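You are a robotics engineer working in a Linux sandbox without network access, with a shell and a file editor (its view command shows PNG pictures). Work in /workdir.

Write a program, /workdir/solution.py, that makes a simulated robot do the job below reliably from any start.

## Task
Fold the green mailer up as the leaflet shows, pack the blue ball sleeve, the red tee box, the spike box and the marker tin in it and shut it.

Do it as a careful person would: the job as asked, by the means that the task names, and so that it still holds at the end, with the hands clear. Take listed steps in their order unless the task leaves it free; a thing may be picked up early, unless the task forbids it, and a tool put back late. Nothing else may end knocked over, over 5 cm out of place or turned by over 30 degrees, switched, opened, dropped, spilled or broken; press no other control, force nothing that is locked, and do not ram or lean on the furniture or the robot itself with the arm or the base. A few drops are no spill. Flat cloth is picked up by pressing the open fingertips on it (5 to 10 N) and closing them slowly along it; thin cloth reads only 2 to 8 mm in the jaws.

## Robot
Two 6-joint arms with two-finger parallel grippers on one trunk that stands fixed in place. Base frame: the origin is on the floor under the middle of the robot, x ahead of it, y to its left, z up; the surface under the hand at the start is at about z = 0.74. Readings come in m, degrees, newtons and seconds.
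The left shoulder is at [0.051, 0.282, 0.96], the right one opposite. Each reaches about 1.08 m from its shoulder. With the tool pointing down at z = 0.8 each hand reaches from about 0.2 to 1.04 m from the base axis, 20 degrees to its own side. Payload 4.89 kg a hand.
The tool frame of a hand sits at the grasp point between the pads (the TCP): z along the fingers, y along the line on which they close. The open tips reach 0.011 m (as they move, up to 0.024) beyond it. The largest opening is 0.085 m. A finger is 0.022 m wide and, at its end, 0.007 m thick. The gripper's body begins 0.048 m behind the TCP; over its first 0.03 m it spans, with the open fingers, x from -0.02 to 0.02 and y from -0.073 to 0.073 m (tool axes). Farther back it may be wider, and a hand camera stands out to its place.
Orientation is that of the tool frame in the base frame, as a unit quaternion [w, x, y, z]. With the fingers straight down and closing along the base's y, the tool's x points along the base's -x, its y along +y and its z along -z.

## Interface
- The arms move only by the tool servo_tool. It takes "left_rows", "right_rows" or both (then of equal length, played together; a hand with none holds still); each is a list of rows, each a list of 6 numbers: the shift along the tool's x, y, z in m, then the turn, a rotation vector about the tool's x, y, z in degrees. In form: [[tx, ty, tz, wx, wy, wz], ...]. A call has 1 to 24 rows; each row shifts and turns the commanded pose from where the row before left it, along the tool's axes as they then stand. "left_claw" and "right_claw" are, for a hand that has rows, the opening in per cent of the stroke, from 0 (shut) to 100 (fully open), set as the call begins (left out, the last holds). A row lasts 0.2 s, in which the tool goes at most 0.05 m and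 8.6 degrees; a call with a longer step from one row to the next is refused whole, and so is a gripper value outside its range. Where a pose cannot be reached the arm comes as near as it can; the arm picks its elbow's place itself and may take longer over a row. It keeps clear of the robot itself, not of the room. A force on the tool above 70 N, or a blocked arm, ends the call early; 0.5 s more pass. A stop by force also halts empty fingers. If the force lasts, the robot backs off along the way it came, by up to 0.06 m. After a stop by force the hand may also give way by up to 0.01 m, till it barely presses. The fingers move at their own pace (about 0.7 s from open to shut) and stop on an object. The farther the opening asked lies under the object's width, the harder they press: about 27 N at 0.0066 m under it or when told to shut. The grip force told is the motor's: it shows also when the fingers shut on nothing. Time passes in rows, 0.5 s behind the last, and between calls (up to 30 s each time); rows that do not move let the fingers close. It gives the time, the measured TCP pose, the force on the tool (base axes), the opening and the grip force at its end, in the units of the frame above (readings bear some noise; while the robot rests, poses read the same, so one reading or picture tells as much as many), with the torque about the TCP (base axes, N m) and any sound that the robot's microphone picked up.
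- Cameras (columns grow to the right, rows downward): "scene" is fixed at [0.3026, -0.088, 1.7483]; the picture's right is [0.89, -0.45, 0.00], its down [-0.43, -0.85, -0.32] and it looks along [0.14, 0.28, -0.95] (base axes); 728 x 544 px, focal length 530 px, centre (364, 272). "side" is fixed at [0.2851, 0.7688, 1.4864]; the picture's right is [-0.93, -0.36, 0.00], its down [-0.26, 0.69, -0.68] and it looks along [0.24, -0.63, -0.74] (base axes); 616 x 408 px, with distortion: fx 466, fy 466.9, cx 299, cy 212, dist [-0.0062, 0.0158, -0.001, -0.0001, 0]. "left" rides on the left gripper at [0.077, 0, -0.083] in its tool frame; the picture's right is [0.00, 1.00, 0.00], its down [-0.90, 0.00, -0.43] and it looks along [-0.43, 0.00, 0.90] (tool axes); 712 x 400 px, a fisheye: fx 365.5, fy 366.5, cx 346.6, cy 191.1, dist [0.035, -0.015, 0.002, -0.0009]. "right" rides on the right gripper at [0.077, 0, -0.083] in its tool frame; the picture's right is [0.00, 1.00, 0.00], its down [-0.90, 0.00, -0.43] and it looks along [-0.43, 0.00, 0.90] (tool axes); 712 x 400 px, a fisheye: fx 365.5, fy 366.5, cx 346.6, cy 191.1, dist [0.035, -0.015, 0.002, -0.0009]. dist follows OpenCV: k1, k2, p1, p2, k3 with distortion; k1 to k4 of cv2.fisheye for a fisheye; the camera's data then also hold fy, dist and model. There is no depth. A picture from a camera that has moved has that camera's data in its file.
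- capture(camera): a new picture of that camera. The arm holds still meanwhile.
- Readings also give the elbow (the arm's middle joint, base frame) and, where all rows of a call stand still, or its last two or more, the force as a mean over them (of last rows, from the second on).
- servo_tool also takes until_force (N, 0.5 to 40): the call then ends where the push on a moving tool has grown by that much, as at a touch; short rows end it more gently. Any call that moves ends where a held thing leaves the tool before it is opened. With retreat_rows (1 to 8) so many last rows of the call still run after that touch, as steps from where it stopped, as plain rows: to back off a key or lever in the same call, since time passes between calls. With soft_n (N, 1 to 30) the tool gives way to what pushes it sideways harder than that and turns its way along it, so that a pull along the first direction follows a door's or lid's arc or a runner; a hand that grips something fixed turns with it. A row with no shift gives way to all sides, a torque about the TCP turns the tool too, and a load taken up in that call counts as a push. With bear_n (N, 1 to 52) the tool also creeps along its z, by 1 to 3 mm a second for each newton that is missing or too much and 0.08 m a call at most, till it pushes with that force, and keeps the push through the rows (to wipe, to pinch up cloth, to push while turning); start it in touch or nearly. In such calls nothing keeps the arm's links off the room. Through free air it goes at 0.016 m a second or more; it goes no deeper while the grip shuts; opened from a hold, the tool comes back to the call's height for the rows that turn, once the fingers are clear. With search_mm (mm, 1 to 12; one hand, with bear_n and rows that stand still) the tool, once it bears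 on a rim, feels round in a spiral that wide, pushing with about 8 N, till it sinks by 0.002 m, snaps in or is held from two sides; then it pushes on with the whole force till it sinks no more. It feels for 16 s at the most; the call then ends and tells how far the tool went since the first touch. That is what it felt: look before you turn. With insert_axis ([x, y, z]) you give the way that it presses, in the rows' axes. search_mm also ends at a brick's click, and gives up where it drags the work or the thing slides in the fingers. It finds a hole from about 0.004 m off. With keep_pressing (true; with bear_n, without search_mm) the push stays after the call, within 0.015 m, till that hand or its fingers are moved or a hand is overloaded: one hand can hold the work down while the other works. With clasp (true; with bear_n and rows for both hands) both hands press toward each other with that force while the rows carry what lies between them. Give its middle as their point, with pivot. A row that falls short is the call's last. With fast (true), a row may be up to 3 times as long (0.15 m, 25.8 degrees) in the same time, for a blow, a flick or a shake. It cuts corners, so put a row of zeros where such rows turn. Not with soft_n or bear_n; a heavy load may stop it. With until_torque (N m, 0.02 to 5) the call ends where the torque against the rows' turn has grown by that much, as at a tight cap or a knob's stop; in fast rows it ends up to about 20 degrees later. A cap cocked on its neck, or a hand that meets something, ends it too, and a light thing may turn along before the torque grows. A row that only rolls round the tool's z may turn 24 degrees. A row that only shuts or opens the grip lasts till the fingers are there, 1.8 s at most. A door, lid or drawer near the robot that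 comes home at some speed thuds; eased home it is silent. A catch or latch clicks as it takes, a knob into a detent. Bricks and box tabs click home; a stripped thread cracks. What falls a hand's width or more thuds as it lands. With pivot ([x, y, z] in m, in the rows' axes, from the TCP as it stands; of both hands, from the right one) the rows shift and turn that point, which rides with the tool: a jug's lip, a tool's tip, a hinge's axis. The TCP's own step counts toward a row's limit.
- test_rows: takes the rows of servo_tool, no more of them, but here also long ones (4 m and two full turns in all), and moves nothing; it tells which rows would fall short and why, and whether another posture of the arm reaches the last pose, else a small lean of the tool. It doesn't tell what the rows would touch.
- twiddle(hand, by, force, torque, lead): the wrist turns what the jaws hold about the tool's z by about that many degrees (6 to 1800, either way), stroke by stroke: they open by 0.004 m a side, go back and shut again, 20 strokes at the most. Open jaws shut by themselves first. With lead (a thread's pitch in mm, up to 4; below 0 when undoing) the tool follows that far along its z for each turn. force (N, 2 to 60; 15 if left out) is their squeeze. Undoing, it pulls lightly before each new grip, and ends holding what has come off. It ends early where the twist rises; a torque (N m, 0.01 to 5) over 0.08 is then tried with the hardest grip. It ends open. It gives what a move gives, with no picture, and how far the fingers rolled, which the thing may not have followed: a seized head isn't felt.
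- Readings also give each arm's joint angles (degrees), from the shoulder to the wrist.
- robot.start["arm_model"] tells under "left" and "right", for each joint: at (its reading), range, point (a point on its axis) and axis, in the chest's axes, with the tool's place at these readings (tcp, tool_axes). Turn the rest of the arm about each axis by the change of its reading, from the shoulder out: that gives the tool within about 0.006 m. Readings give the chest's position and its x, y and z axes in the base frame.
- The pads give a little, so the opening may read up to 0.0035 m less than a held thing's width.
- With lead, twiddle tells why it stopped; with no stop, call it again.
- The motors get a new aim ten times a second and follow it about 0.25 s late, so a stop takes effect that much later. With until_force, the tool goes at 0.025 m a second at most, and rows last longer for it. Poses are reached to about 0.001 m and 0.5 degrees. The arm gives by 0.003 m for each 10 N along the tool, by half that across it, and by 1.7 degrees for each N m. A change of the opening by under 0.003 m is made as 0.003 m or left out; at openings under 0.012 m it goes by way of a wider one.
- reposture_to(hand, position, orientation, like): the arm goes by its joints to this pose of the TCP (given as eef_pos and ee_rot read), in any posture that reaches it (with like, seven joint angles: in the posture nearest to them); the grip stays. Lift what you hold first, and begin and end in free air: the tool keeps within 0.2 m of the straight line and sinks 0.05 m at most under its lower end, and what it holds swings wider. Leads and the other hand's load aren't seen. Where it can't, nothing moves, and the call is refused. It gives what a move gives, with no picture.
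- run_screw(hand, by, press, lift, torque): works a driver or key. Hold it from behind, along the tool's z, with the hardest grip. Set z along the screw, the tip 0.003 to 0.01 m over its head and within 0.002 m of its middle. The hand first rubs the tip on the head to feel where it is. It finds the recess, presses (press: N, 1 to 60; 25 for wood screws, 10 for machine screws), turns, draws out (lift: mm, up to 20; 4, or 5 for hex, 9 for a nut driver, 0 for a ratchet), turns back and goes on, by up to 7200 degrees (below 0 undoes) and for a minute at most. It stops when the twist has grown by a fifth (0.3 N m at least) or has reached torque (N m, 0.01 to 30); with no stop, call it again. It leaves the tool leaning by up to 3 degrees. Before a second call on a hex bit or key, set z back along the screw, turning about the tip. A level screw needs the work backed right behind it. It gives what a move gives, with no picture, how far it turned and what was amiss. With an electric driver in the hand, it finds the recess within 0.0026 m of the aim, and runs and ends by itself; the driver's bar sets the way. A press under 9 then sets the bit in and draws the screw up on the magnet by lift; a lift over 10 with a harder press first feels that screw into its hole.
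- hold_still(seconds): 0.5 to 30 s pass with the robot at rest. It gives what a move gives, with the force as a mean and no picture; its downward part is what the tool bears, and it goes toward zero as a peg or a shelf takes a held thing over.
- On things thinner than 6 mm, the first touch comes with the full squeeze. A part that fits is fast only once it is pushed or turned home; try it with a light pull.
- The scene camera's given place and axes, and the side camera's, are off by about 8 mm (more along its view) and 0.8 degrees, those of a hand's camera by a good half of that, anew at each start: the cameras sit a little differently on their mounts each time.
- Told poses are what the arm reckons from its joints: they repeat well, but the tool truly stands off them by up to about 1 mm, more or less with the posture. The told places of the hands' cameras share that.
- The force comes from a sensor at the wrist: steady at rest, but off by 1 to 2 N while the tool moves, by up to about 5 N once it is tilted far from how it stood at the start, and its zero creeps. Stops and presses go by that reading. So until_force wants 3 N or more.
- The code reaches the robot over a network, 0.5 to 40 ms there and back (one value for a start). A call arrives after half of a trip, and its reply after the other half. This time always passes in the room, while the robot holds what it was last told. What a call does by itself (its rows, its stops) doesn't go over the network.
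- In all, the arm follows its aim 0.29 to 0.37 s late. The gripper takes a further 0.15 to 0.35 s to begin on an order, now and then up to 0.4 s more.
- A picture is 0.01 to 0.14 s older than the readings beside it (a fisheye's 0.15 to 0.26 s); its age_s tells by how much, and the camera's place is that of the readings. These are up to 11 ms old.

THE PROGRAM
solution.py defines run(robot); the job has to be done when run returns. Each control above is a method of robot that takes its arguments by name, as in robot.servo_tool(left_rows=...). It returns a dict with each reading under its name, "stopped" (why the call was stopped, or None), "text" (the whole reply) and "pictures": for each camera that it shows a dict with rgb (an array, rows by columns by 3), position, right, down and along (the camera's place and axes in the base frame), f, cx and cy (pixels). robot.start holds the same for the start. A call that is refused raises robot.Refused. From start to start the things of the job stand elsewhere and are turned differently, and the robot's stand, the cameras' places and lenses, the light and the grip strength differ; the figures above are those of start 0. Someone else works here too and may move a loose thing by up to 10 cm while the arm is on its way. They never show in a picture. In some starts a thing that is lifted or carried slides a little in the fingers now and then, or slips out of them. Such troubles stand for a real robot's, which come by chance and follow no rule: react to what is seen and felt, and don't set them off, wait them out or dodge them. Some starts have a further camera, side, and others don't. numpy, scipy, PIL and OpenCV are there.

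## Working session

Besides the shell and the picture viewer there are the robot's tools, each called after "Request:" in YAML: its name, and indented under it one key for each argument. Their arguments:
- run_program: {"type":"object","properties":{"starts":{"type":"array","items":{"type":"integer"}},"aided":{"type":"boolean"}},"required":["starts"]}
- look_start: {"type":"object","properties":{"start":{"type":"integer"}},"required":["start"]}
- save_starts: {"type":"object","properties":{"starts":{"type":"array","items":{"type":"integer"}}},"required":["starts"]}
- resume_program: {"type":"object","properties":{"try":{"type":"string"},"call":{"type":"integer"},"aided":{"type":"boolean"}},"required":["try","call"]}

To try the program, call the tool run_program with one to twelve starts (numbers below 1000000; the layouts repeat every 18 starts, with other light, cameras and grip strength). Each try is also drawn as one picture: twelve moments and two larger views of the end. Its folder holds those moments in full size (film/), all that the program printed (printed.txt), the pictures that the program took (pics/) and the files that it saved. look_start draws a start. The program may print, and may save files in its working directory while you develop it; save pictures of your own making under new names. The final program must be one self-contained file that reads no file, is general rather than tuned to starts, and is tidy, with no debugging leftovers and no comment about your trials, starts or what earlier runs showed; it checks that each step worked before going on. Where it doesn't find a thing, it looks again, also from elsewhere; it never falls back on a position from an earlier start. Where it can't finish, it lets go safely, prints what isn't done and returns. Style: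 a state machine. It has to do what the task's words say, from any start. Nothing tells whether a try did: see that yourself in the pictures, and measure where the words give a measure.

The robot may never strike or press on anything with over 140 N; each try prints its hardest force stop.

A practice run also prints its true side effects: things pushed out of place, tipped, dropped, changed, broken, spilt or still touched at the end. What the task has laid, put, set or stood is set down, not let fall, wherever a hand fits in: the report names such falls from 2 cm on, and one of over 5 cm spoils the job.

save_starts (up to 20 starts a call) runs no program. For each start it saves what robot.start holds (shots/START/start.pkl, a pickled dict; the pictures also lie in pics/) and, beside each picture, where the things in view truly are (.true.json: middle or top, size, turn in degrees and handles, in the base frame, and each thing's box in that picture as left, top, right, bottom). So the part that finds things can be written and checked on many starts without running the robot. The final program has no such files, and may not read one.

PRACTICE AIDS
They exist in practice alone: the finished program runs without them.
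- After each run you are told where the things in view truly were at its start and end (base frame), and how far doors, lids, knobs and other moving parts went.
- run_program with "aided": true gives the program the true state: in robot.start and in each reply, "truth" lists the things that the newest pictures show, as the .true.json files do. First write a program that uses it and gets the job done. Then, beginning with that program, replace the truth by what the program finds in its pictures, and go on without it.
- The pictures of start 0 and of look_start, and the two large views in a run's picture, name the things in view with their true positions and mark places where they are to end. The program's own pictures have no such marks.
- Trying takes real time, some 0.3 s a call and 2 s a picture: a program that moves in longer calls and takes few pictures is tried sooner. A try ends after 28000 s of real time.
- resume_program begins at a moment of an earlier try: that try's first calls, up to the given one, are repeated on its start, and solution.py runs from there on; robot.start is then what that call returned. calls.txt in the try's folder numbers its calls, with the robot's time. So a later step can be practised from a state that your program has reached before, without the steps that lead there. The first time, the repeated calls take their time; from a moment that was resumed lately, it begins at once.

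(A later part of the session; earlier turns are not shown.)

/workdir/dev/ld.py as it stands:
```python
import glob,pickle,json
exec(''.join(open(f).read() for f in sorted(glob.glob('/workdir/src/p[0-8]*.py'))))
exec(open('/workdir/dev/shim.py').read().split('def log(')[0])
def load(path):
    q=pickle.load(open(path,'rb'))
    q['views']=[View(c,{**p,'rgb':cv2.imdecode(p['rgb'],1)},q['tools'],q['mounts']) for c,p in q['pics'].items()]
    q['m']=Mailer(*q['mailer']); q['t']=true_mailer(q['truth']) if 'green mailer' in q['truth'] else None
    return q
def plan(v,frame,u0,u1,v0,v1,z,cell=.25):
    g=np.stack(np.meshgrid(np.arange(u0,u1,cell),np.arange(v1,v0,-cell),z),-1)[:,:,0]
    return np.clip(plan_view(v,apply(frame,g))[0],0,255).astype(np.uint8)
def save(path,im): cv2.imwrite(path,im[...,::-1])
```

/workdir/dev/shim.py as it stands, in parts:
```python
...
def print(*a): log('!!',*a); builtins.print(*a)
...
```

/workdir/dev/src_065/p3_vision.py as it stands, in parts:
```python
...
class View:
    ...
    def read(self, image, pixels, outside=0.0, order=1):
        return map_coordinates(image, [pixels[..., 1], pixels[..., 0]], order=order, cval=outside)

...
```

```bash
cd /workdir; f(){ sed -E 's/stopped in row ([0-9]+)(.{50}).*/STOP\1\2/; s/ t[0-9]+ / /; s/hand out of reach, approached as far as the arm can/OOR/' | grep -v as_far | cut -c1-230; }; awk '/===== raise the back wall/{p++} /===== fold the left back/{exit} p>=1' runs/069_start118/log.txt | f | grep -vE "leave|press|hold" | head -40; grep -E "CARRY" runs/069_start118/log.txt
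```

```text
===== raise the back wall #175 t239
#176 scoop L(99.5 127.4 163.1) F(-1.0 0.7 0.8) w64.0 | -0 -1 2 y0 t0 (r25) left OOR: row 4 (row 4: joint 3 at its end (1 is at the shoulder); short by 0.013 m and 1.0 degrees)
!! raise the back wall: a pose is out of reach
===== RECOVER raise the back wall
   LOOK v14 err (0.4 -6.1 -0.0) seen 0.98 ba=0/28
===== raise the back wall #190 t253
#193 slide L(24.9 -56.2 36.3) F(-0.3 0.7 0.3) w38.4 | -2 33 24 y-3 t23
#194 grip L(24.8 -56.2 35.0) F(-0.3 0.6 0.8) w0.0 | -2 33 24 y-3 t23
!! raise the back wall: the fingers closed to 0.0 mm in place of 3
===== RECOVER raise the back wall
   LOOK v15 err (-0.0 -4.3 0.0) seen 0.97 ba=5/27
!! while recovering: the mailer has been moved
===== raise the back wall #205 t274
#208 slide L(25.0 -56.0 37.2) F(-0.9 0.4 1.0) w38.8 fr=91 | 0 32 6 y-3 t5
#209 grip L(25.0 -56.1 35.0) F(-0.4 0.6 0.8) w0.0 fr=88 | -0 34 13 y-4 t12
!! raise the back wall: the fingers closed to 0.0 mm in place of 3
===== RECOVER raise the back wall
   LOOK v16 err (0.4 -1.0 0.1) seen 0.89 ba=15/26
!! while recovering: the mailer has been moved
===== raise the back wall #220 t296
#223 slide R(24.9 -55.6 37.2) F(-1.0 -0.2 0.0) w38.4 | -1 1 13 y-1 t12
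#224 grip R(24.9 -55.5 35.5) F(-0.8 0.0 0.6) w2.8 fr=80 | 0 0 12 y-1 t10
   CARRY to 587 232 -93 far -1
#225 carry L(169.7 107.9 180.2) F(0.1 1.4 1.1) w85.3 R(44.5 19.9 35.6) F(-0.3 0.5 -0.5) w2.8 | 33 80 12 y-13 t10
#226 carry L(205.5 -19.8 180.2) F(-0.1 2.1 0.2) w85.3 R(25.1 -55.7 35.4) F(-0.7 0.8 -0.2) w2.8 | -0 1 12 y-0 t10
#227 release R(25.2 -55.8 36.1) F(-0.4 1.0 -0.3) w30.0 | -0 2 18 y-0 t17
   LOOK v17 err (1.0 -5.3 0.1) seen 0.72 ba=-0/27 fr=93/78
#239 scoop L(10.3 255.9 36.1) F(1.7 6.8 2.1) w65.7 ba=18 li=-2 | -0 5 4 y2 t3 (r26)
#240 scoop L(11.3 46.5 211.1) F(-1.0 1.2 0.1) w64.4 ba=82 li=9 tu=3 | -0 5 4 y2 t3 (r25)
#241 grip L(11.2 59.4 210.7) F(-1.3 1.6 1.5) w3.6 ba=87 tu=-3 | -0 5 3 y2 t1 (r26)
#242 raise_back L(9.8 -90.3 143.1) F(-6.0 7.9 0.2) w4.3 tu=-37 Rou=-6 Rin=3 | -0 4 4 y2 t2 (r25)
#243 lift_off R(197.9 -0.1 33.5) F(-0.1 -0.3 0.4) w85.3 li=6 Rbaea=-3 Rou=0 Rin=0 | -3 -1 2 y0 t0 (l4)
#244 raise_back R(65.7 33.4 42.3) F(-0.5 -0.4 1.3) w0.0 ba=137 | -3 -1 1 y0 t0 (l5)
#245 raise_back R(65.5 23.5 31.9) F(-0.8 9.9 19.1) w0.0 L(11.5 -64.6 162.5) F(2.3 -6.3 7.6) w3.2 ba=142 li=-14 Rbaea=-9 | -3 -1 1 y0 t0
#247 raise_back R(65.7 28.8 106.8) F(-0.6 -0.4 0.7) w0.0 L(11.1 -81.6 154.3) F(1.3 0.8 2.4) w2.8 ba=140 li=-5 tu=-29 Rbaea=-13 | -2 -0 1 y0 t0
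#252 raise_back L(10.6 48.2 211.1) F(-0.8 0.0 2.8) w2.8 ba=96 tu=0 Rbaea=-10 | -2 -1 2 y0 t0 (r25)
#253 release L(10.7 48.6 214.0) F(-0.6 0.8 0.9) w50.4 ba=90 | -2 -1 2 y0 t0 (r24)
   LOOK v18 err (1.5 -0.1 0.0) seen 0.93 Lbaea=-9/-0
   CARRY to 606 220 -103 far -1
   CARRY to 587 232 -93 far -1
```

```bash
cd /workdir; f(){ sed -E 's/stopped in row ([0-9]+)(.{50}).*/STOP\1\2/; s/ t[0-9]+ / /; s/hand out of reach, approached as far as the arm can/OOR/' | grep -v as_far | cut -c1-230; }; grep -E "CARRY|out of reach" runs/069_start135/log.txt | f; awk '/===== fold the left wing/{p++} /===== shut/{exit} p>=1' runs/069_start147/log.txt | f | grep -E "LOOK|!!|====="; grep -h LOOK runs/069_start*/log.txt | grep -oE "seen [0-9.]+" | sort | uniq -c | head -24 | tr '\n' ' '
```

```text
   CARRY to 738 169 -132 far 1
#94 leave L(198.6 -16.4 178.1) F(-0.1 0.6 -0.6) w85.3 | 0 2 2 y-0 t0 (r25) left OOR: row 12 (row 12: joint 3 at its end (1 is at the shoulder); short by 0.008 m and 3.0 degrees)
#114 raise_back L(65.6 20.8 31.8) F(0.6 0.9 2.7) w0.0 R(0.2 -61.3 161.8) F(0.6 -2.3 5.7) w3.2 ba=145 li=-21 tu=-35 Lbaea=-26 | -1 -0 1 y1 t0 right OOR: row 1 (row 1: the arm would meet the other arm; short by 0.01 m and 5.0 degree
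!! raise the back wall: a pose is out of reach
   CARRY to 713 278 -131 far -1
   CARRY to 693 98 -92 far -1
#491 turn_flap R(194.9 103.8 192.5) F(1.1 -0.1 1.0) w0.0 | 2 -0 1 y0 t0 (l3) right OOR: row 4 (row 4: the arm is stretched; short by 0.006 m and 1.0 degrees)
!! fold the right wing: a pose is out of reach
   CARRY to 690 98 -101 far -1
   CARRY to 687 69 -90 far -1
===== fold the left wing #542 t836
   LOOK v47 err (-0.3 2.1 -0.2) seen 0.04 tu=66/54 Lwi=0/93 Lri=83/90 Lin=97/90 Rwi=101/91 Rin=97/91
!! fold the left wing: the mailer is not to be seen
===== RECOVER fold the left wing
   LOOK v48 err (0.5 -1.3 -0.2) seen 0.89 tu=65/54 Lri=83/90 Lin=97/90 Rwi=100/91 Rin=97/91
      1 seen 0.00       1 seen 0.03       1 seen 0.04       1 seen 0.07       1 seen 0.14       2 seen 0.55       1 seen 0.56       1 seen 0.57       1 seen 0.59       1 seen 0.61       1 seen 0.62       1 seen 0.63       1 seen 0.65       3 seen 0.67       4 seen 0.68       1 seen 0.70       4 seen 0.71       3 seen 0.72       3 seen 0.73       3 seen 0.74       5 seen 0.75       7 seen 0.76       1 seen 0.77       2 seen 0.78 
```

```bash
cd /workdir; grep -E "seen 0.[01]" runs/069_start*/log.txt | cut -c1-170; awk '/===== fold the left wing/{p++} /===== shut/{exit} p>=1' runs/069_start147/log.txt | sed -E 's/ t[0-9]+ / /' | head -14 | cut -c1-150; python3 - <<'E'
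exec(open('/workdir/dev/ld.py').read())
q=load('/workdir/runs/069_start147/d/047.pkl')
ims=[cv2.resize(v.lens['rgb'],None,fx=.62,fy=.62) for v in q['views']]
H=max(i.shape[0] for i in ims); save('/tmp/a.png',np.hstack([np.pad(i,((0,H-i.shape[0]),(0,0),(0,0))) for i in ims]))
print(q['expected'],q['holds'],q['mailer'][:3],q['t'].x,q['t'].y,q['t'].yaw)
E
```

```text
runs/069_start120/log.txt:   LOOK v42 err (-0.3 1.1 -0.0) seen 0.00 tu=47/53 Lwi=100/93 Lri=83/92 Lin=97/87 Rri=83/90 Rin=97/89
runs/069_start127/log.txt:   LOOK v45 err (-0.3 0.6 -0.5) seen 0.07 tu=46/52 Lri=83/90 Lin=97/89 Rin=97/92
runs/069_start135/log.txt:   LOOK v44 err (-1.2 -0.7 0.0) seen 0.03 tu=47/52 Lri=83/89 Lin=97/90 Rwi=112/92 Rri=83/89 Rin=97/90
runs/069_start135/log.txt:   LOOK v47 err (-2.1 -1.3 0.2) seen 0.14 Lri=83/89 Lin=97/91 Rri=83/89 Rin=97/90
runs/069_start147/log.txt:   LOOK v47 err (-0.3 2.1 -0.2) seen 0.04 tu=66/54 Lwi=0/93 Lri=83/90 Lin=97/90 Rwi=101/91 Rin=97/91
===== fold the left wing #542 t836
#543 leave R(207.8 -11.7 180.2) F(-1.1 0.0 0.2) w85.1 | -0 2 1 y-0 t0
#544 leave R(205.3 -15.6 180.3) F(-0.3 0.3 -0.3) w85.1 | -0 2 1 y-0 t0
#545 fold_wing R(2.5 89.3 197.0) F(0.3 -0.5 -0.3) w59.9 | -0 2 1 y-0 t0
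#546 grip R(0.3 91.8 193.1) F(-0.5 0.3 2.9) w3.0 | 0 1 1 y-0 t0
#547 turn_flap L(128.1 109.2 119.5) F(1.8 0.7 0.5) w0.0 | 0 1 1 y-0 t0 (r3)
#548 turn_flap L(52.8 66.0 139.9) F(2.8 -3.8 0.4) w0.0 Lwi=157 | 1 -2 2 y1 t0
#550 turn_flap L(165.4 49.4 157.0) F(0.8 -1.3 -0.2) w0.0 Lwi=93 | 0 -2 2 y-0 t0
#551 leave L(165.1 49.4 156.8) F(0.4 -1.1 -0.3) w0.0 | 0 -2 1 y-0 t0
#552 leave L(204.3 -14.6 180.2) F(1.6 -1.2 -0.4) w84.7 | 0 -2 1 y-0 t0
   LOOK v47 err (-0.3 2.1 -0.2) seen 0.04 tu=66/54 Lwi=0/93 Lri=83/90 Lin=97/90 Rwi=101/91 Rin=97/91
!! fold the left wing: the mailer is not to be seen
===== RECOVER fold the left wing
#557 as_far_as_possible L(204.1 -14.6 180.4) F(0.8 -0.8 -0.6) w84.7 | 0 -2 1 y-0 t0
{'left wing': 91} {-1: None, 1: 'grip'} (np.float64(538.1635465273085), np.float64(290.13941180976923), np.float64(-98.75542353931486)) 536.0381847406871 290.16025096749365 -98.55016992342564
```

View /tmp/a.png

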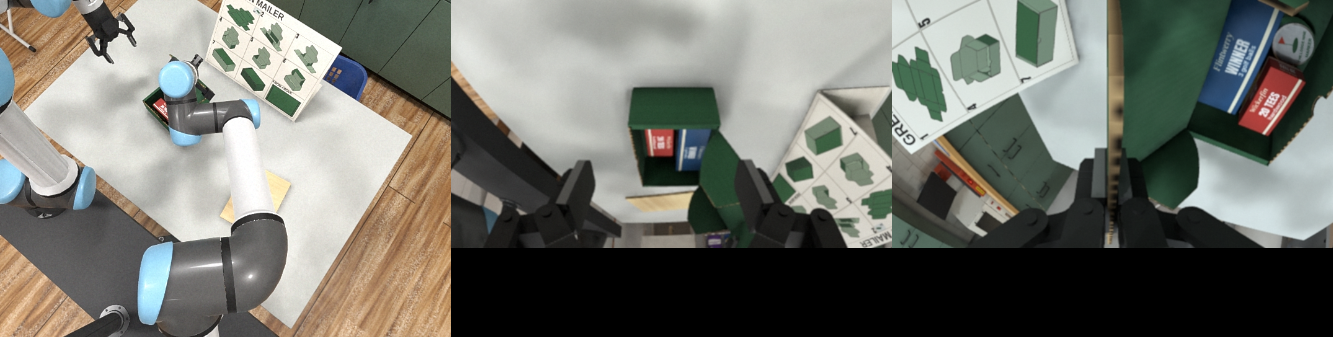

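```bash
cd /workdir; wc -l src/*.py; cat src/p6_steps.py
```

```text
   93 src/p0_head.py
  111 src/p1_model.py
   64 src/p2_arms.py
  221 src/p3_vision.py
  174 src/p4_prizes.py
  146 src/p5_hands.py
  558 src/p6_steps.py
   85 src/p7_plan.py
  291 src/p8_job.py
 1743 total
# ------------------------------------------------------------------ poses on the mailer

DOWN = attitude(0)
SKIM = 1.0  # the height of a fingertip that clears the table and still meets the edge of flat card
TRAVEL = 118  # the height of the fingertips at which a carried prize clears the walls
WATCH = tip_at((205, -15, 180), attitude(0, 26, 0), FULL_OPENING)

# Where a hand holds the mailer down: (u, v), attitude, opening, force.
SPOTS = {"back wall": ((20, 94), attitude(0, 22, 40), 0, 22),
         "floor": ((30, 31), attitude(0, 32, 20), 0, 21),
         "flap": ((195, 0), attitude(0, 10, 0), FULL_OPENING, 23),
         "inside": ((40, -1), attitude(-45, 12, -45), 0, 20)}

# The hand's lean, the way it leans and its camera's side, by the angle of the flap that it pushes.
EAR_HAND = {"back": [(-38, 40, 15, 0), (-15, 40, 0, 0), (10, 36, -10, -15), (35, 30, -30, -35),
                     (60, 24, -50, -60), (90, 20, -60, -80), (160, 20, -65, -90)],
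            "front": [(-38, 10, 0, -45), (90, 12, 0, -60), (160, 20, 25, -90)]}
WING_HAND = [(-12, 35, 55, 0), (20, 32, 40, -5), (45, 28, 25, -15), (70, 25, 5, -30),
             (95, 25, -15, -40), (120, 30, -30, -45), (140, 40, -35, -45), (165, 50, -40, -45)]

# prize: (how deep it is gripped, the camera's side, where it is set down: u, v, z).
# The sleeve is set down in the middle, where the gripper clears the walls, and pushed back from there.
PLACES = {SLEEVE.name: (18, 0, (0, -3, CARD)), SPIKES.name: (19, -90, (-14, -19, CARD)),
          TIN.name: (15, -90, (26, -21, CARD)), TEES.name: (15, 0, (-34, -20, CARD + SPIKES.height))}


def grip_width(prize):
    return prize.length if PLACES[prize.name][1] else prize.width


def past_lid(tool):
    """The pose moved out to where a carried prize clears the open lid's wing."""
    return shifted(tool, max(0, 240 - tool[0, 3]))


def edge_pose(hinge, azimuth, point, lean=0.0):
    """Shut fingers outside a flap, with their inner bottom edge at (outward, up) from its hinge."""
    place = hinge + point[0] * heading(azimuth)
    return tip_at((*place, point[1]), attitude(azimuth, lean, azimuth), at=(-TIP_X, 0))


def flap_pose(folds, name, point, gap, lean, toward, camera):
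    """Shut fingers whose tip stands `gap` off a flap's outer face, at that point of the flat blank."""
    frame, rotation = panel_frames(folds)[name], attitude(camera, lean, toward)
    return tip_at(apply(frame, (*point, -CARD / 2 - gap - tip_support(rotation, frame[:3, 2]))), rotation)


def in_notch(corner, gap, height):
    """Shut fingers in the notch between a flat side wall and the ear behind (1) or before (-1) it."""
    return tip_at((149 + TIP_X + gap, corner * (57.5 + TIP_Y + gap), height), DOWN)


def rolled(angle):
    """A turn of the tool about its closing line that leans the wrist toward the camera's side."""
    return pose(turn((0, 1, 0), -angle))


def end_grip(u, azimuth, lengths, angles, depth=6.0):
    """Fingers astride the last panel of a chain that starts at the back crease."""
    (out, up), slope = along_chain(lengths, angles, sum(lengths) - depth)
    return pose(attitude(0, 90 - slope, azimuth), (u, HALF_DEPTH + out * np.sign(azimuth), up))


def tuck_grip(u, back, lid, tuck, depth=5.0):
    return end_grip(u, 90, (BACK, LID, TUCK), (back, lid, tuck), depth)


def on_inner_wall(outer, rim, inner, along, gap=0.0):
    """(u, z) of a point that stands `gap` off the inner side wall's outer face."""
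    point, _ = along_chain((OUTER, RIM, INNER), (outer, rim, inner), OUTER + RIM + along, CARD / 2 + gap)
    return point + (HALF_WIDTH, 0)


def astride(inner_tip, lean, opening):
    """Open fingers across a side wall, with the inner one's pad at (u, z)."""
    u, z = inner_tip + opening / 2 * heading(-lean)
    return tip_at((u, 0, z), attitude(-90, lean, 0), opening)


# ------------------------------------------------------------------ the folding and packing

class Folder(Hands):
    """The steps of the job. Creases spring back, so each flap is bent well past its place and kept there."""

    far_hand = LEFT

    def fold(self, name):
        return self.mailer.folds.get(name, 0.0)

    def look(self, expected=None):
        raise NotImplementedError

    def leave(self, paths):
        """Leave by these paths for the places beside the mailer from which the hands' cameras see it."""
        self.holds.update(dict.fromkeys(paths))
        self.move(paths)
        with suppress(OutOfReach):
            self.move({side: [WATCH] for side in paths}, dict.fromkeys(paths, FULL_OPENING))

    def carry(self, goal):
        """Move both hands, and the mailer that they hold, to the goal's place."""
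        shifts = [blend(self.frame, goal.frame, k / 4) @ inverse(self.frame) for k in range(1, 5)]
        self.mailer, self.frame = goal, goal.frame
        self.follow({side: [shift @ aim for shift in shifts] for side, aim in self.aims.items()}, {}, step=9)

    def hover(self, spot, height):
        place, rotation, opening, _ = SPOTS[spot]
        return tip_at((*place, height), rotation, opening)

    def lift_off(self, side):
        """Stop holding the mailer down; the fingers may move only once they are off the card."""
        if self.holds[side] in SPOTS:
            self.holds[side] = None
            self.go(side, [self.raised(side, 30) @ pose(position=(0, 0, -15))])

    def hold(self, side, spot, by=()):
        """Hold the mailer down at that spot, unless the hand does so already."""
        if self.holds[side] != spot:
            place, rotation, opening, force = SPOTS[spot]
            self.lift_off(side)
            self.go(side, [self.raised(side, 60), *by, self.hover(spot, 100)], opening)
            self.press(side, (*place, CARD), rotation, opening, force)
            self.holds[side] = spot
            crease = self.fold("tilt") + self.fold("back")
            self.mailer.folds.update({"tilt": 0, "back": 0, "tilt" if spot == "back wall" else "back": crease})

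    def nick(self, side, hinge, azimuth, length):
        """Lift a flap that lies flat by its cut edge, till its crease takes a set.

        The open fingers press against the edge and raise it a little. One keeps it there while the
        other steps down and takes over, so that the edge cannot slip off under the tips.
        """
        opening = 58
        spacing, little = opening / 2 + TIP_Y, np.degrees(12 / length)

        def at(out, up, yaw=0, roll=0):
            rotation = turn((0, 0, 1), yaw) @ turn((*heading(azimuth), 0), roll) @ attitude(azimuth, -2, azimuth)
            place = hinge + (out + spacing * abs(heading(yaw)[1])) * heading(azimuth)
            return tip_at((*place, up + spacing * heading(roll)[1]), rotation, opening, at=(-TIP_X, 0))

        def pushing():
            return (self.force(side) - idle)[:2] @ heading(azimuth)

        def lifted(angle, yaw=2.2, roll=-5.5):
            radius = length - 2.4 - 1.2 * min(angle / little, 1)
            return at(*((reach + 2.4 - length, SKIM) + radius * heading(angle)), yaw, roll)

        self.go(side, [at(length + 10, 30), at(length + 10, 7)], opening)
        self.settle(side, at(length + 7, SKIM), (4, 2, 1, 0))
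        idle, reach = self.force(side), length - 0.5
        self.go(side, [at(reach, SKIM)], step=3)
        for _ in range(5):
            if pushing() > 7:
                break
            reach -= min(2.5, (9 - pushing()) / 3.5)
            self.go(side, [at(reach, SKIM)])
        self.require(pushing() > 5, "the fingers find no edge")
        self.go(side, sweep(lifted, [(0, 0, 0), (little, 0, 0)], 3))
        self.go(side, sweep(lifted, [(little, 0, 0), (little, -2.2, 0), (little, -2.2, -5.5)], 3))
        self.go(side, sweep(lifted, [(little, -2.2, -5.5), (little, 0, -5.5), (little, 2.2, -5.5)], 3)
                + sweep(lifted, [little, 25], 6))
        self.require(pushing() > 2, "the edge slips off the fingers")
        out, up = (length + 17) * heading(53)
        self.go(side, sweep(lifted, [25, 58], 10) + [at(out, up), at(length + 14, up)])

    def scoop(self, side, u, azimuth, length, keys, roll=0.0):
        """Raise the edge of panels that hang on the back crease with the far one of the open fingers."""
        opening, way = 64, np.sign(azimuth)

        def under(angle, lean, depth):
            (out, up), _ = along_chain([length], [angle], off=CARD / 2)
            return tip_at((u, HALF_DEPTH + way * out, up), attitude(0, lean, azimuth), opening,
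                          at=(0, -way * opening / 2)) @ pose(position=(0, 0, depth)) @ rolled(roll)

        beside = shifted(under(*keys[0]), dv=10 * way)
        self.go(side, [shifted(beside, dz=80), beside, under(*keys[0])], opening)
        self.go(side, sweep(under, keys, 5))

    def cage(self, corner, goal):
        """Slide the flat blank between two fingers that stand in opposite notches of its outline."""
        def fingers(*stations):
            return {side: [in_notch(side * corner, gap, z) for gap, z in stations] for side in HAND}

        self.move(fingers((7, 80)), dict.fromkeys(HAND, 0))
        self.look()
        self.move(fingers((7, 80), (7, 7)))
        for side, (notch,) in fingers((7, SKIM)).items():
            self.settle(side, notch, (3, 1.5, 0.5))
        self.move(fingers((1.2, SKIM + 0.5)))
        self.carry(goal)
        self.move(fingers((7, SKIM + 1), (7, 80)))
        self.look()

    def slide(self, side, goal):
        """Slide the mailer by its front wall."""
        wall = end_grip(25, -90, (2 * HALF_DEPTH, FRONT), (0, 90), 7)
        self.leave({each: [self.raised(each, 100)] for each in HAND})
        self.go(side, [shifted(wall, 120, -20, 80), shifted(wall, dz=80), wall], 38)
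        self.grip(side, wall, CARD)
        self.carry(goal)
        self.release(side, 30)
        self.leave({side: [shifted(wall, dz=80), shifted(wall, 120, -20, 80)]})
        self.look()

    def crease_back(self):
        """Bend the back crease from the front, where little force is needed, and stand the front wall up."""
        def grip(tilt, front):
            return end_grip(25, -90, (2 * HALF_DEPTH, FRONT), (tilt, front), 7)

        hinge, length = (15, HALF_DEPTH), 2 * HALF_DEPTH + FRONT
        self.move({RIGHT: [self.hover("back wall", 100)], LEFT: [edge_pose(hinge, -90, (length + 10, 70))]},
                  dict.fromkeys(HAND, 0))
        self.hold(RIGHT, "back wall")
        self.look()
        if self.fold("tilt") < 9:
            self.nick(LEFT, hinge, -90, length)
        self.scoop(LEFT, 25, -90, length, [(8, 10, 12), (25, 20, 20), (66, 20, 27)])
        self.grip(LEFT, grip(70, 0), CARD)
        self.wait(2)
        self.go(LEFT, sweep(grip, [(70, 0), (34, 56)], 6))
        self.holds[RIGHT] = None
        self.go(RIGHT, [shifted(self.aim(RIGHT), 30, 10, 40), shifted(self.aim(RIGHT), 110, -20, 130)])
        self.go(LEFT, sweep(grip, [(34, 56), (0, 90)], 5))
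        self.hold(RIGHT, "floor")
        self.release(LEFT, 64)
        self.leave({LEFT: [shifted(self.aim(LEFT), dv=-22), shifted(self.aim(LEFT), 0, -22, 70)]})
        self.look({"tilt": 0, "back": 26, "front": 42})

    def raise_front(self):
        def by_edge(angle, drop):
            return edge_pose(hinge, -90, along_chain([FRONT], [angle], off=CARD / 2)[0] - (0, drop))

        def by_face(angle, along, lean):
            return edge_pose(hinge, -90, along_chain([FRONT], [angle], along, CARD / 2)[0], lean)

        hinge = (30, -HALF_DEPTH)
        self.hold(RIGHT, "floor")
        self.go(LEFT, [edge_pose(hinge, -90, (74, 100)), edge_pose(hinge, -90, (70, 14))]
                + sweep(by_edge, [(25, 16), (90, 14)], 5) + sweep(by_face, [(90, 51, 0), (156, 53, 0)], 7), 0)
        since = self.reading["t"]
        self.lift_off(RIGHT)
        self.go(RIGHT, [self.hover("floor", 90)])
        self.go(RIGHT, [self.hover("flap", 100)], FULL_OPENING)
        self.look({"front": 152, "left front ear": -50, "right front ear": -50})
        self.hold(RIGHT, "flap")
        self.wait(9 - (self.reading["t"] - since))
        path = sweep(by_face, [(156, 53, 0), (80, 56, 5)], 6)
        self.go(LEFT, path)
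        self.leave({LEFT: [shifted(path[-1], 0, -10, 80)]})
        self.look({"front": 90, "left front ear": -28, "right front ear": -28})
        self.require(self.fold("front") > 75, "the front wall springs back")

    def raise_back(self):
        """Swing the back wall over by the tuck flap, and press it down with the other hand."""
        def tuck(back, lid, flap, depth=5):
            return tuck_grip(10, back, lid, flap, depth) @ rolled(roll)

        def on_wall(angle, gap):
            (out, up), _ = along_chain([BACK], [angle], 52, CARD / 2 + gap)
            return tip_at((55, HALF_DEPTH + out, up), attitude(0, 15, 0), at=(-TIP_X, TIP_Y))

        side, roll = self.far_hand, 20 if self.far_hand == RIGHT else 0
        self.hold(-side, "flap")
        if self.holds[side]:
            self.leave({side: [self.raised(side, 100)]})
        start = np.clip(self.fold("back") - 7, 10, 70)
        self.scoop(side, 10, 90, BACK + LID + TUCK, [(start, 10, 14), ((start + 84) / 2, 10, 17), (84, 4, 29)], roll)
        self.grip(side, tuck(88, 1, 1), CARD)
        self.go(side, sweep(tuck, [(88, 1, 1), (105, 6, -16), (138, 6, -39)], 4))
        above = shifted(on_wall(135, 0), dz=70)
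        self.lift_off(-side)
        self.go(-side, [self.hover("flap", 120), above, on_wall(135, 8)], 0)
        self.move({-side: sweep(on_wall, [(135, 8), (156, 0)], 5), side: sweep(tuck, [(138, 6, -39), (149, -26, -33)], 5)})
        self.wait(9)
        self.move({-side: sweep(on_wall, [(156, 0), (135, 8)], 3) + [above],
                   side: sweep(tuck, [(149, -26, -33), (135, 3, -33)], 3)})
        self.hold(-side, "flap", [self.hover("flap", 120)])
        self.go(side, sweep(tuck, [(135, 3, -33), (92, 8, 12), (92, 0, -2)], 4))
        self.release(side, 50)
        self.leave({side: [tuck(92, 0, -2, -40), shifted(tuck(92, 0, -2, -40), 180)]})
        self.look({"back": 88, "lid": 0, "left back ear": -12, "right back ear": -12})
        self.require(self.fold("back") > 72, "the back wall springs back")

    def turn_flap(self, side, name, at, start, entry, leave):
        """Sweep a flap round its crease from outside, keep it overbent, and let it come back."""
        before = shifted(at(start, 10), *entry)
        self.go(side, [shifted(before, 20, 0, 60), before, at(start, 10)], 0)
        self.go(side, sweep(at, [(start, 0), (159, 0)], 16))
        self.wait(8)
        path = sweep(at, [(159, 0), (88, 6)], 5)
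        self.go(side, path + [shifted(path[-1], *leave)])
        self.leave({side: [self.raised(side, 120)]})
        self.look({name: 91})

    def fold_ear(self, side, wall):
        def at(angle, gap):
            return flap_pose({wall: self.fold(wall), f"right {wall} ear": angle}, f"right {wall} ear",
                             (137.5, 84.5 if wall == "back" else -84.5), gap, *lookup(EAR_HAND[wall], angle))

        name = f"{HAND[side]} {wall} ear"
        if self.holds[side]:
            self.leave({side: [self.raised(side, 100)]})
        self.hold(-side, "flap")
        self.turn_flap(side, name, at, -34 if wall == "back" else -44, (30, 0, 25), (35, 0, 0))

    def square_walls(self):
        """Push the front and back walls upright again after the ears have eased them outward."""
        def at(*points):
            return [tip_at(point, DOWN) for point in points]

        def behind(u, angle):
            out, up = 212 * heading(angle)
            return tip_at((u, HALF_DEPTH + TIP_Y + out, up), attitude(0, 20, 0))

        start = self.fold("back") + 0.7 * self.fold("lid") - 12
        self.hold(LEFT, "flap")
        self.go(RIGHT, at((20, -102, 110), (20, -102, 52)), 0)
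        self.go(RIGHT, at((20, -62.5, 52)), step=8, rest=1)
        self.go(RIGHT, at((20, -95, 52), (20, -100, 110)) + [behind(205, 115), behind(205, start), behind(60, start)])
        self.go(RIGHT, sweep(behind, [(60, start), (60, 98)], 10), rest=2)
        self.go(RIGHT, [behind(60, 85), behind(60, 70), behind(205, 70)])
        self.leave({RIGHT: [self.aim(RIGHT)], LEFT: [self.hover("flap", 100)]})
        self.look({"front": 90, "back": 88})
        self.require(min(self.fold("front"), self.fold("back")) > 78, "a wall leans outward")

    def grip_wall(self):
        """Hold the box by its latched right wall."""
        if self.holds[RIGHT] != "grip":
            wall = tip_at((97.3, 0, 35), attitude(-90), 9)
            self.go(RIGHT, [shifted(wall, dz=70), wall], 32)
            self.grip(RIGHT, wall, 9.6)

    def hold_for_wall(self, side):
        if side == LEFT:
            self.grip_wall()
        else:
            above = self.hover("inside", 110)
            self.hold(LEFT, "inside", [shifted(above, 160, -45), shifted(above, 0, -35)])

    def lift_wall(self, side):
        hinge = (HALF_WIDTH + OUTER + RIM, 0)
        self.hold_for_wall(side)
        self.go(side, [edge_pose(hinge, 0, (INNER + 10, 110))])
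        self.look()
        self.nick(side, hinge, 0, INNER)
        self.go(side, [edge_pose(hinge, 0, (INNER + 14, 110))], 0)
        self.look({f"{HAND[side]} inner": 18})

    def crease_wall(self, side):
        """Bend the three creases of a side wall one by one."""
        def pushing(outer, rim, inner, along, gap, drop, lean):
            u, z = on_inner_wall(outer, rim, inner, along, gap)
            return edge_pose((0, -8), 0, (u, max(z - drop, 2.5)), lean)

        hand = HAND[side]
        self.hold_for_wall(side)
        self.go(side, [edge_pose((0, -8), 0, (254, 110)), edge_pose((0, -8), 0, (254, 30))], 0)
        self.go(side, [edge_pose((0, -8), 0, (250, 8))]
                + sweep(pushing, [(outer, 8, inner, INNER, -1, drop, 0) for outer, inner, drop in
                                  ((0, 12, 16), (0, 27, 20), (5, 44, 20), (15, 54, 20), (28, 54, 20))], 3))
        keys = [(28, 8, 54, 45.5, -1, 0, 0), (60, 8, 56, 45.5, 0, 0, 0), (92, 8, 56, 45.5, 0, 0, 0)]
        self.go(side, sweep(pushing, keys, 4), rest=10)
        self.go(side, sweep(pushing, [keys[-1], (60, 8, 36, 45.5, 0, 0, 0), (40, 8, 25, 45.5, 10, 0, 0)], 3))

        keys = [(46, 0, 30, 11, 0, 0, 25), (90, 4, 38, 11, 0, 0, 5), (91, 30, 45, 11, 0, 0, -8),
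                (91, 60, 45, 11, 0, 0, -15), (91, 80, 45, 11, 0, 0, -18)]
        self.go(side, [pushing(46, 0, 30, 11, 22, 0, 25), pushing(*keys[0])] + sweep(pushing, keys, 3))
        for _ in range(4):
            height = self.tip(side)[2]
            if height > 70.2:
                self.go(side, [shifted(self.aim(side), dz=-min(3, 1.3 * (height - 69.6)))])
        self.wait(2)
        self.go(side, sweep(pushing, [(91, 90, 45, 11, 0, 0, -18), (88, 55, 35, 11, 2, 0, -5),
                                      (60, 45, 30, 11, 8, 0, 0), (45, 40, 30, 11, 25, 0, 0)], 2))
        self.go(side, [shifted(self.raised(side, 130), 20)])
        self.look({f"{hand} outer": 48, f"{hand} rim": 47, f"{hand} inner": 35})

    def squeeze_wall(self, side):
        """Close the fingers on a side wall till its tabs have slid over the floor and stand in their slots.

        The hand rises meanwhile, so that its friction does not wedge the tabs on the floor.
        """
        def slanted(v, z, lean):
            return tip_at((97.3, v, z), attitude(-90, lean, -90), 10)

        for _ in range(3):
            for inner, height, opening in ((84.2, 10, 18), (88.7, 11, 14), (94, 15, 7)):
                self.go(side, [astride((inner, height), 0, opening)], opening, step=1.5, rest=1)
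            if self.opening(side) < 11.5:
                break
            self.release(side, self.opening(side) + 4)
        self.require(self.opening(side) < 16, f"the {HAND[side]} wall does not close")
        self.release(side, 13)
        if not self.clicks:
            self.go(side, [slanted(25, 28, 28), slanted(25, 16, 28)], step=8)
            self.go(side, [slanted(25, 5.5, 28)], step=4, rest=1)
            self.go(side, [self.aim(side)], 7, rest=3)
            self.aims[side] = self.tools()[side]
        self.release(side, 16)
        self.go(side, [self.raised(side, 30), slanted(0, 35, 0), slanted(0, 90, 0)])

    def latch_wall(self, side):
        """Fold a creased side wall together over the ears, and press it till its tabs click into the floor."""
        def folding(outer, rim, inner, lean, gap):
            return astride(on_inner_wall(outer, rim, inner, 40, gap), lean, opening)

        def closing(rim, inner, along, height):
            tip = on_inner_wall(90, rim, inner, along)
            out, up = (102.3, height) - tip
            return tip, max(0, np.degrees(np.arctan2(-up, out))), np.hypot(out, up)

        hand, self.clicks = HAND[side], 0
        self.hold_for_wall(side)
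        _, lean, opening = closing(53, 41, 40, 29)
        self.go(side, [self.raised(side, 130), folding(50, 48, 33, 50, 50), folding(50, 48, 33, 50, 12)], opening)
        self.go(side, sweep(folding, [(50, 48, 33, 50, 12), (50, 48, 33, 50, 0), (70, 50, 35, 46, 0),
                                      (90, 53, 41, lean, 0)], 3))
        for key in ((68, 47, 40, 29), (75, 55, 44, 26), (80, 64, 50, 21), (82, 73, 56, 16), (82, 82, 61, 11)):
            tip, lean, opening = closing(*key)
            self.go(side, [astride(tip, lean, opening)], opening)
        self.squeeze_wall(side)
        self.press(side, (97, 0, 70), attitude(-90), 0, 17)
        self.require(self.clicks, f"the tabs of the {hand} wall do not click home")
        self.mailer.folds.update({f"{hand} outer": 90, f"{hand} rim": 83, f"{hand} inner": 97,
                                  f"{hand} back ear": 90, f"{hand} front ear": 90, "front": 89, "back": 89})
        self.leave({each: [self.raised(each, 115)] for each in {side, LEFT}})
        self.look()

    def open_lid(self):
        """Bend the lid back out of the way, which also creases the tuck flap."""
        def tuck(lid, flap, depth=5):
            return tuck_grip(30, 89, lid, flap, depth)

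        self.grip_wall()
        seen = tuck_grip(30, self.fold("back"), self.fold("lid"), self.fold("tuck"))
        clear = seen @ pose(position=(0, 0, -65))
        self.go(LEFT, [shifted(clear, 170), clear, seen], 60)
        self.grip(LEFT, seen, CARD)
        self.go(LEFT, sweep(tuck, [(self.fold("lid"), self.fold("tuck")), (-51, 95)], 8))
        self.wait(6)
        self.go(LEFT, sweep(tuck, [(-51, 95), (-24, 52)], 4))
        self.release(LEFT, 40)
        self.release(RIGHT, 30)
        self.move({LEFT: [tuck(-24, 52, -50)], RIGHT: [shifted(self.aim(RIGHT), 0, -20, 0)]})
        self.leave({LEFT: [shifted(self.aim(LEFT), 170)], RIGHT: [self.raised(RIGHT, 110)]})
        self.look({"lid": -25, "tuck": 52})

    def pick(self, prize):
        raise NotImplementedError

    def shows(self, prize):
        raise NotImplementedError

    def put(self, prize):
        """Set the gripped prize down in the box."""
        depth, camera, (u, v, floor) = PLACES[prize.name]
        width, foot = grip_width(prize), prize.height - depth

        def at(u, v, z):
            return tip_at((u, v, z), attitude(camera), width)

        self.go(RIGHT, [past_lid(self.aim(RIGHT)), past_lid(at(u, -60, TRAVEL)), at(u, -30, TRAVEL),
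                        at(u, min(v, -4), foot + 78)], step=40)
        touched = self.go(RIGHT, [at(u, v, foot + 62), at(u, v, foot + floor - 6)], step=10, until_force=4)
        self.require(touched and self.tip(RIGHT)[2] < foot + floor + 16, f"the {prize.name} does not go down")
        self.release(RIGHT, width + 6)
        self.go(RIGHT, [self.raised(RIGHT, 70), at(u, -22, TRAVEL)])

    def come_down(self, tool):
        """Lower the shut fingers beside a prize in the box."""
        self.go(RIGHT, [shifted(tool, dz=TRAVEL - tool[2, 3]), shifted(tool, dz=95 - tool[2, 3])], 0)
        self.require(not self.go(RIGHT, [tool], step=10, until_force=6), "there is no room for the fingers")

    def push_sleeve(self):
        """Spread the fingers between the front wall and the sleeve, so that the box cannot slide along."""
        def at(opening, height=34):
            return tip_at((0, min(-49 + TIP_Y + opening / 2, -22), height), DOWN, opening)

        self.come_down(tip_at((0, -41, 34), DOWN))
        for opening in (16, 27, 38, 46):
            self.go(RIGHT, [at(opening)], opening, rest=1)
        self.release(RIGHT, 36)
        self.go(RIGHT, [at(46, TRAVEL)])
        self.look()

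    def push_spikes(self):
        def at(u, height=14):
            return tip_at((u, -19, height), attitude(-90, 3, -90))

        self.come_down(at(28))
        self.go(RIGHT, [at(-4)], step=8, rest=1)
        self.go(RIGHT, [at(12), at(12, TRAVEL)])
        self.look()

    def pack(self, prize):
        self.pick(prize)
        self.put(prize)
        self.look()
        self.require(self.shows(prize), f"the {prize.name} is not in the box")

    def fold_wing(self, side):
        def at(angle, gap):
            return flap_pose({"back": 89, "lid": -24, "right wing": angle}, "right wing", (132, 191), gap,
                             *lookup(WING_HAND, angle))

        name = f"{HAND[side]} wing"
        self.leave({RIGHT: [self.raised(RIGHT, 110)]})
        grip = tuck_grip(10, 89, -24, 52, 10) @ rolled(25)
        clear = grip @ pose(position=(0, 0, -70))
        self.go(-side, [shifted(clear, 150), clear, grip], 60)
        self.grip(-side, grip, CARD)
        self.turn_flap(side, name, at, -8, (45, 0, 15), (55, 0, 10))
        self.release(-side, 40)
        self.leave({-side: [clear, shifted(clear, 150)]})
        self.look({"lid": -24, "tuck": 52})

    def shut_lid(self):
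        """Bring the lid down with the tuck flap squeezed inward between the fingers, and ease it in."""
        opening = 38

        def from_behind(lid, tuck, gap):
            (out, up), slope = along_chain((BACK, LID, TUCK), (89, lid, tuck), BACK + LID + 36, CARD / 2 + gap)
            corner = TIP_Y * np.clip((190 - slope) / 20, 0, 1)
            return tip_at((0, HALF_DEPTH + out, up), DOWN, opening, at=(0, opening / 2 + corner))

        def over_crease(lid, tuck, lean):
            """The pose astride the crease, and how far from it the rear finger rests on the lid."""
            crease, slope = along_chain((BACK, LID), (90, lid))
            span = opening * heading(lean) + CARD / 2 * (heading(slope + tuck - 90) - heading(slope - 90))
            on_tuck, on_lid = np.linalg.solve(-np.array([heading(slope + tuck), heading(slope)]).T, span)
            out, up = (crease + on_tuck * heading(slope + tuck) + CARD / 2 * heading(slope + tuck - 90)
                       + opening / 2 * heading(lean))
            return tip_at((0, HALF_DEPTH + out, up), attitude(0, lean, -90), opening), on_lid

        first = from_behind(-24, 52, 18)
        self.go(LEFT, [shifted(first, 190, -40, 40), shifted(first, dz=50), first], opening - 2)
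        self.go(LEFT, sweep(from_behind, [(-24, 52, 18), (-24, 52, 0), (0, 95, 0)], 4))
        keys = [(15, 112, 0), (30, 120, 0), (45, 124, 8), (57, 124, 17), (67, 123, 24)]
        self.go(LEFT, [over_crease(*keys[0])[0]], step=10)
        for pair in zip(keys, keys[1:]):
            self.go(LEFT, sweep(lambda *key: over_crease(*key)[0], pair, 3))
        along = BACK + LID - over_crease(*keys[-1])[1]
        for lid, lean, wider in ((73, 22, 41), (79, 16, 48), (85, 10, 62), (92, 8, 66)):
            (out, up), _ = along_chain((BACK, LID), (90, lid), along, CARD / 2)
            self.go(LEFT, [tip_at((0, HALF_DEPTH + out, up), attitude(0, lean, -90), wider, at=(0, -wider / 2))],
                    wider, step=3)
        self.wait(5)
        self.leave({LEFT: [self.raised(LEFT, 160)]})
        self.look({"lid": 88, "tuck": 92})

    def seat_lid(self):
        self.go(LEFT, [tip_at((0, -40, 110), DOWN), tip_at((0, -40, 80), DOWN)], 0)
        self.go(LEFT, [tip_at((0, -40, 64), DOWN)], step=3, rest=2)
        self.wait(5)
        self.leave({LEFT: [self.raised(LEFT, 130)]})
        self.look({"lid": 90, "tuck": 90})
```

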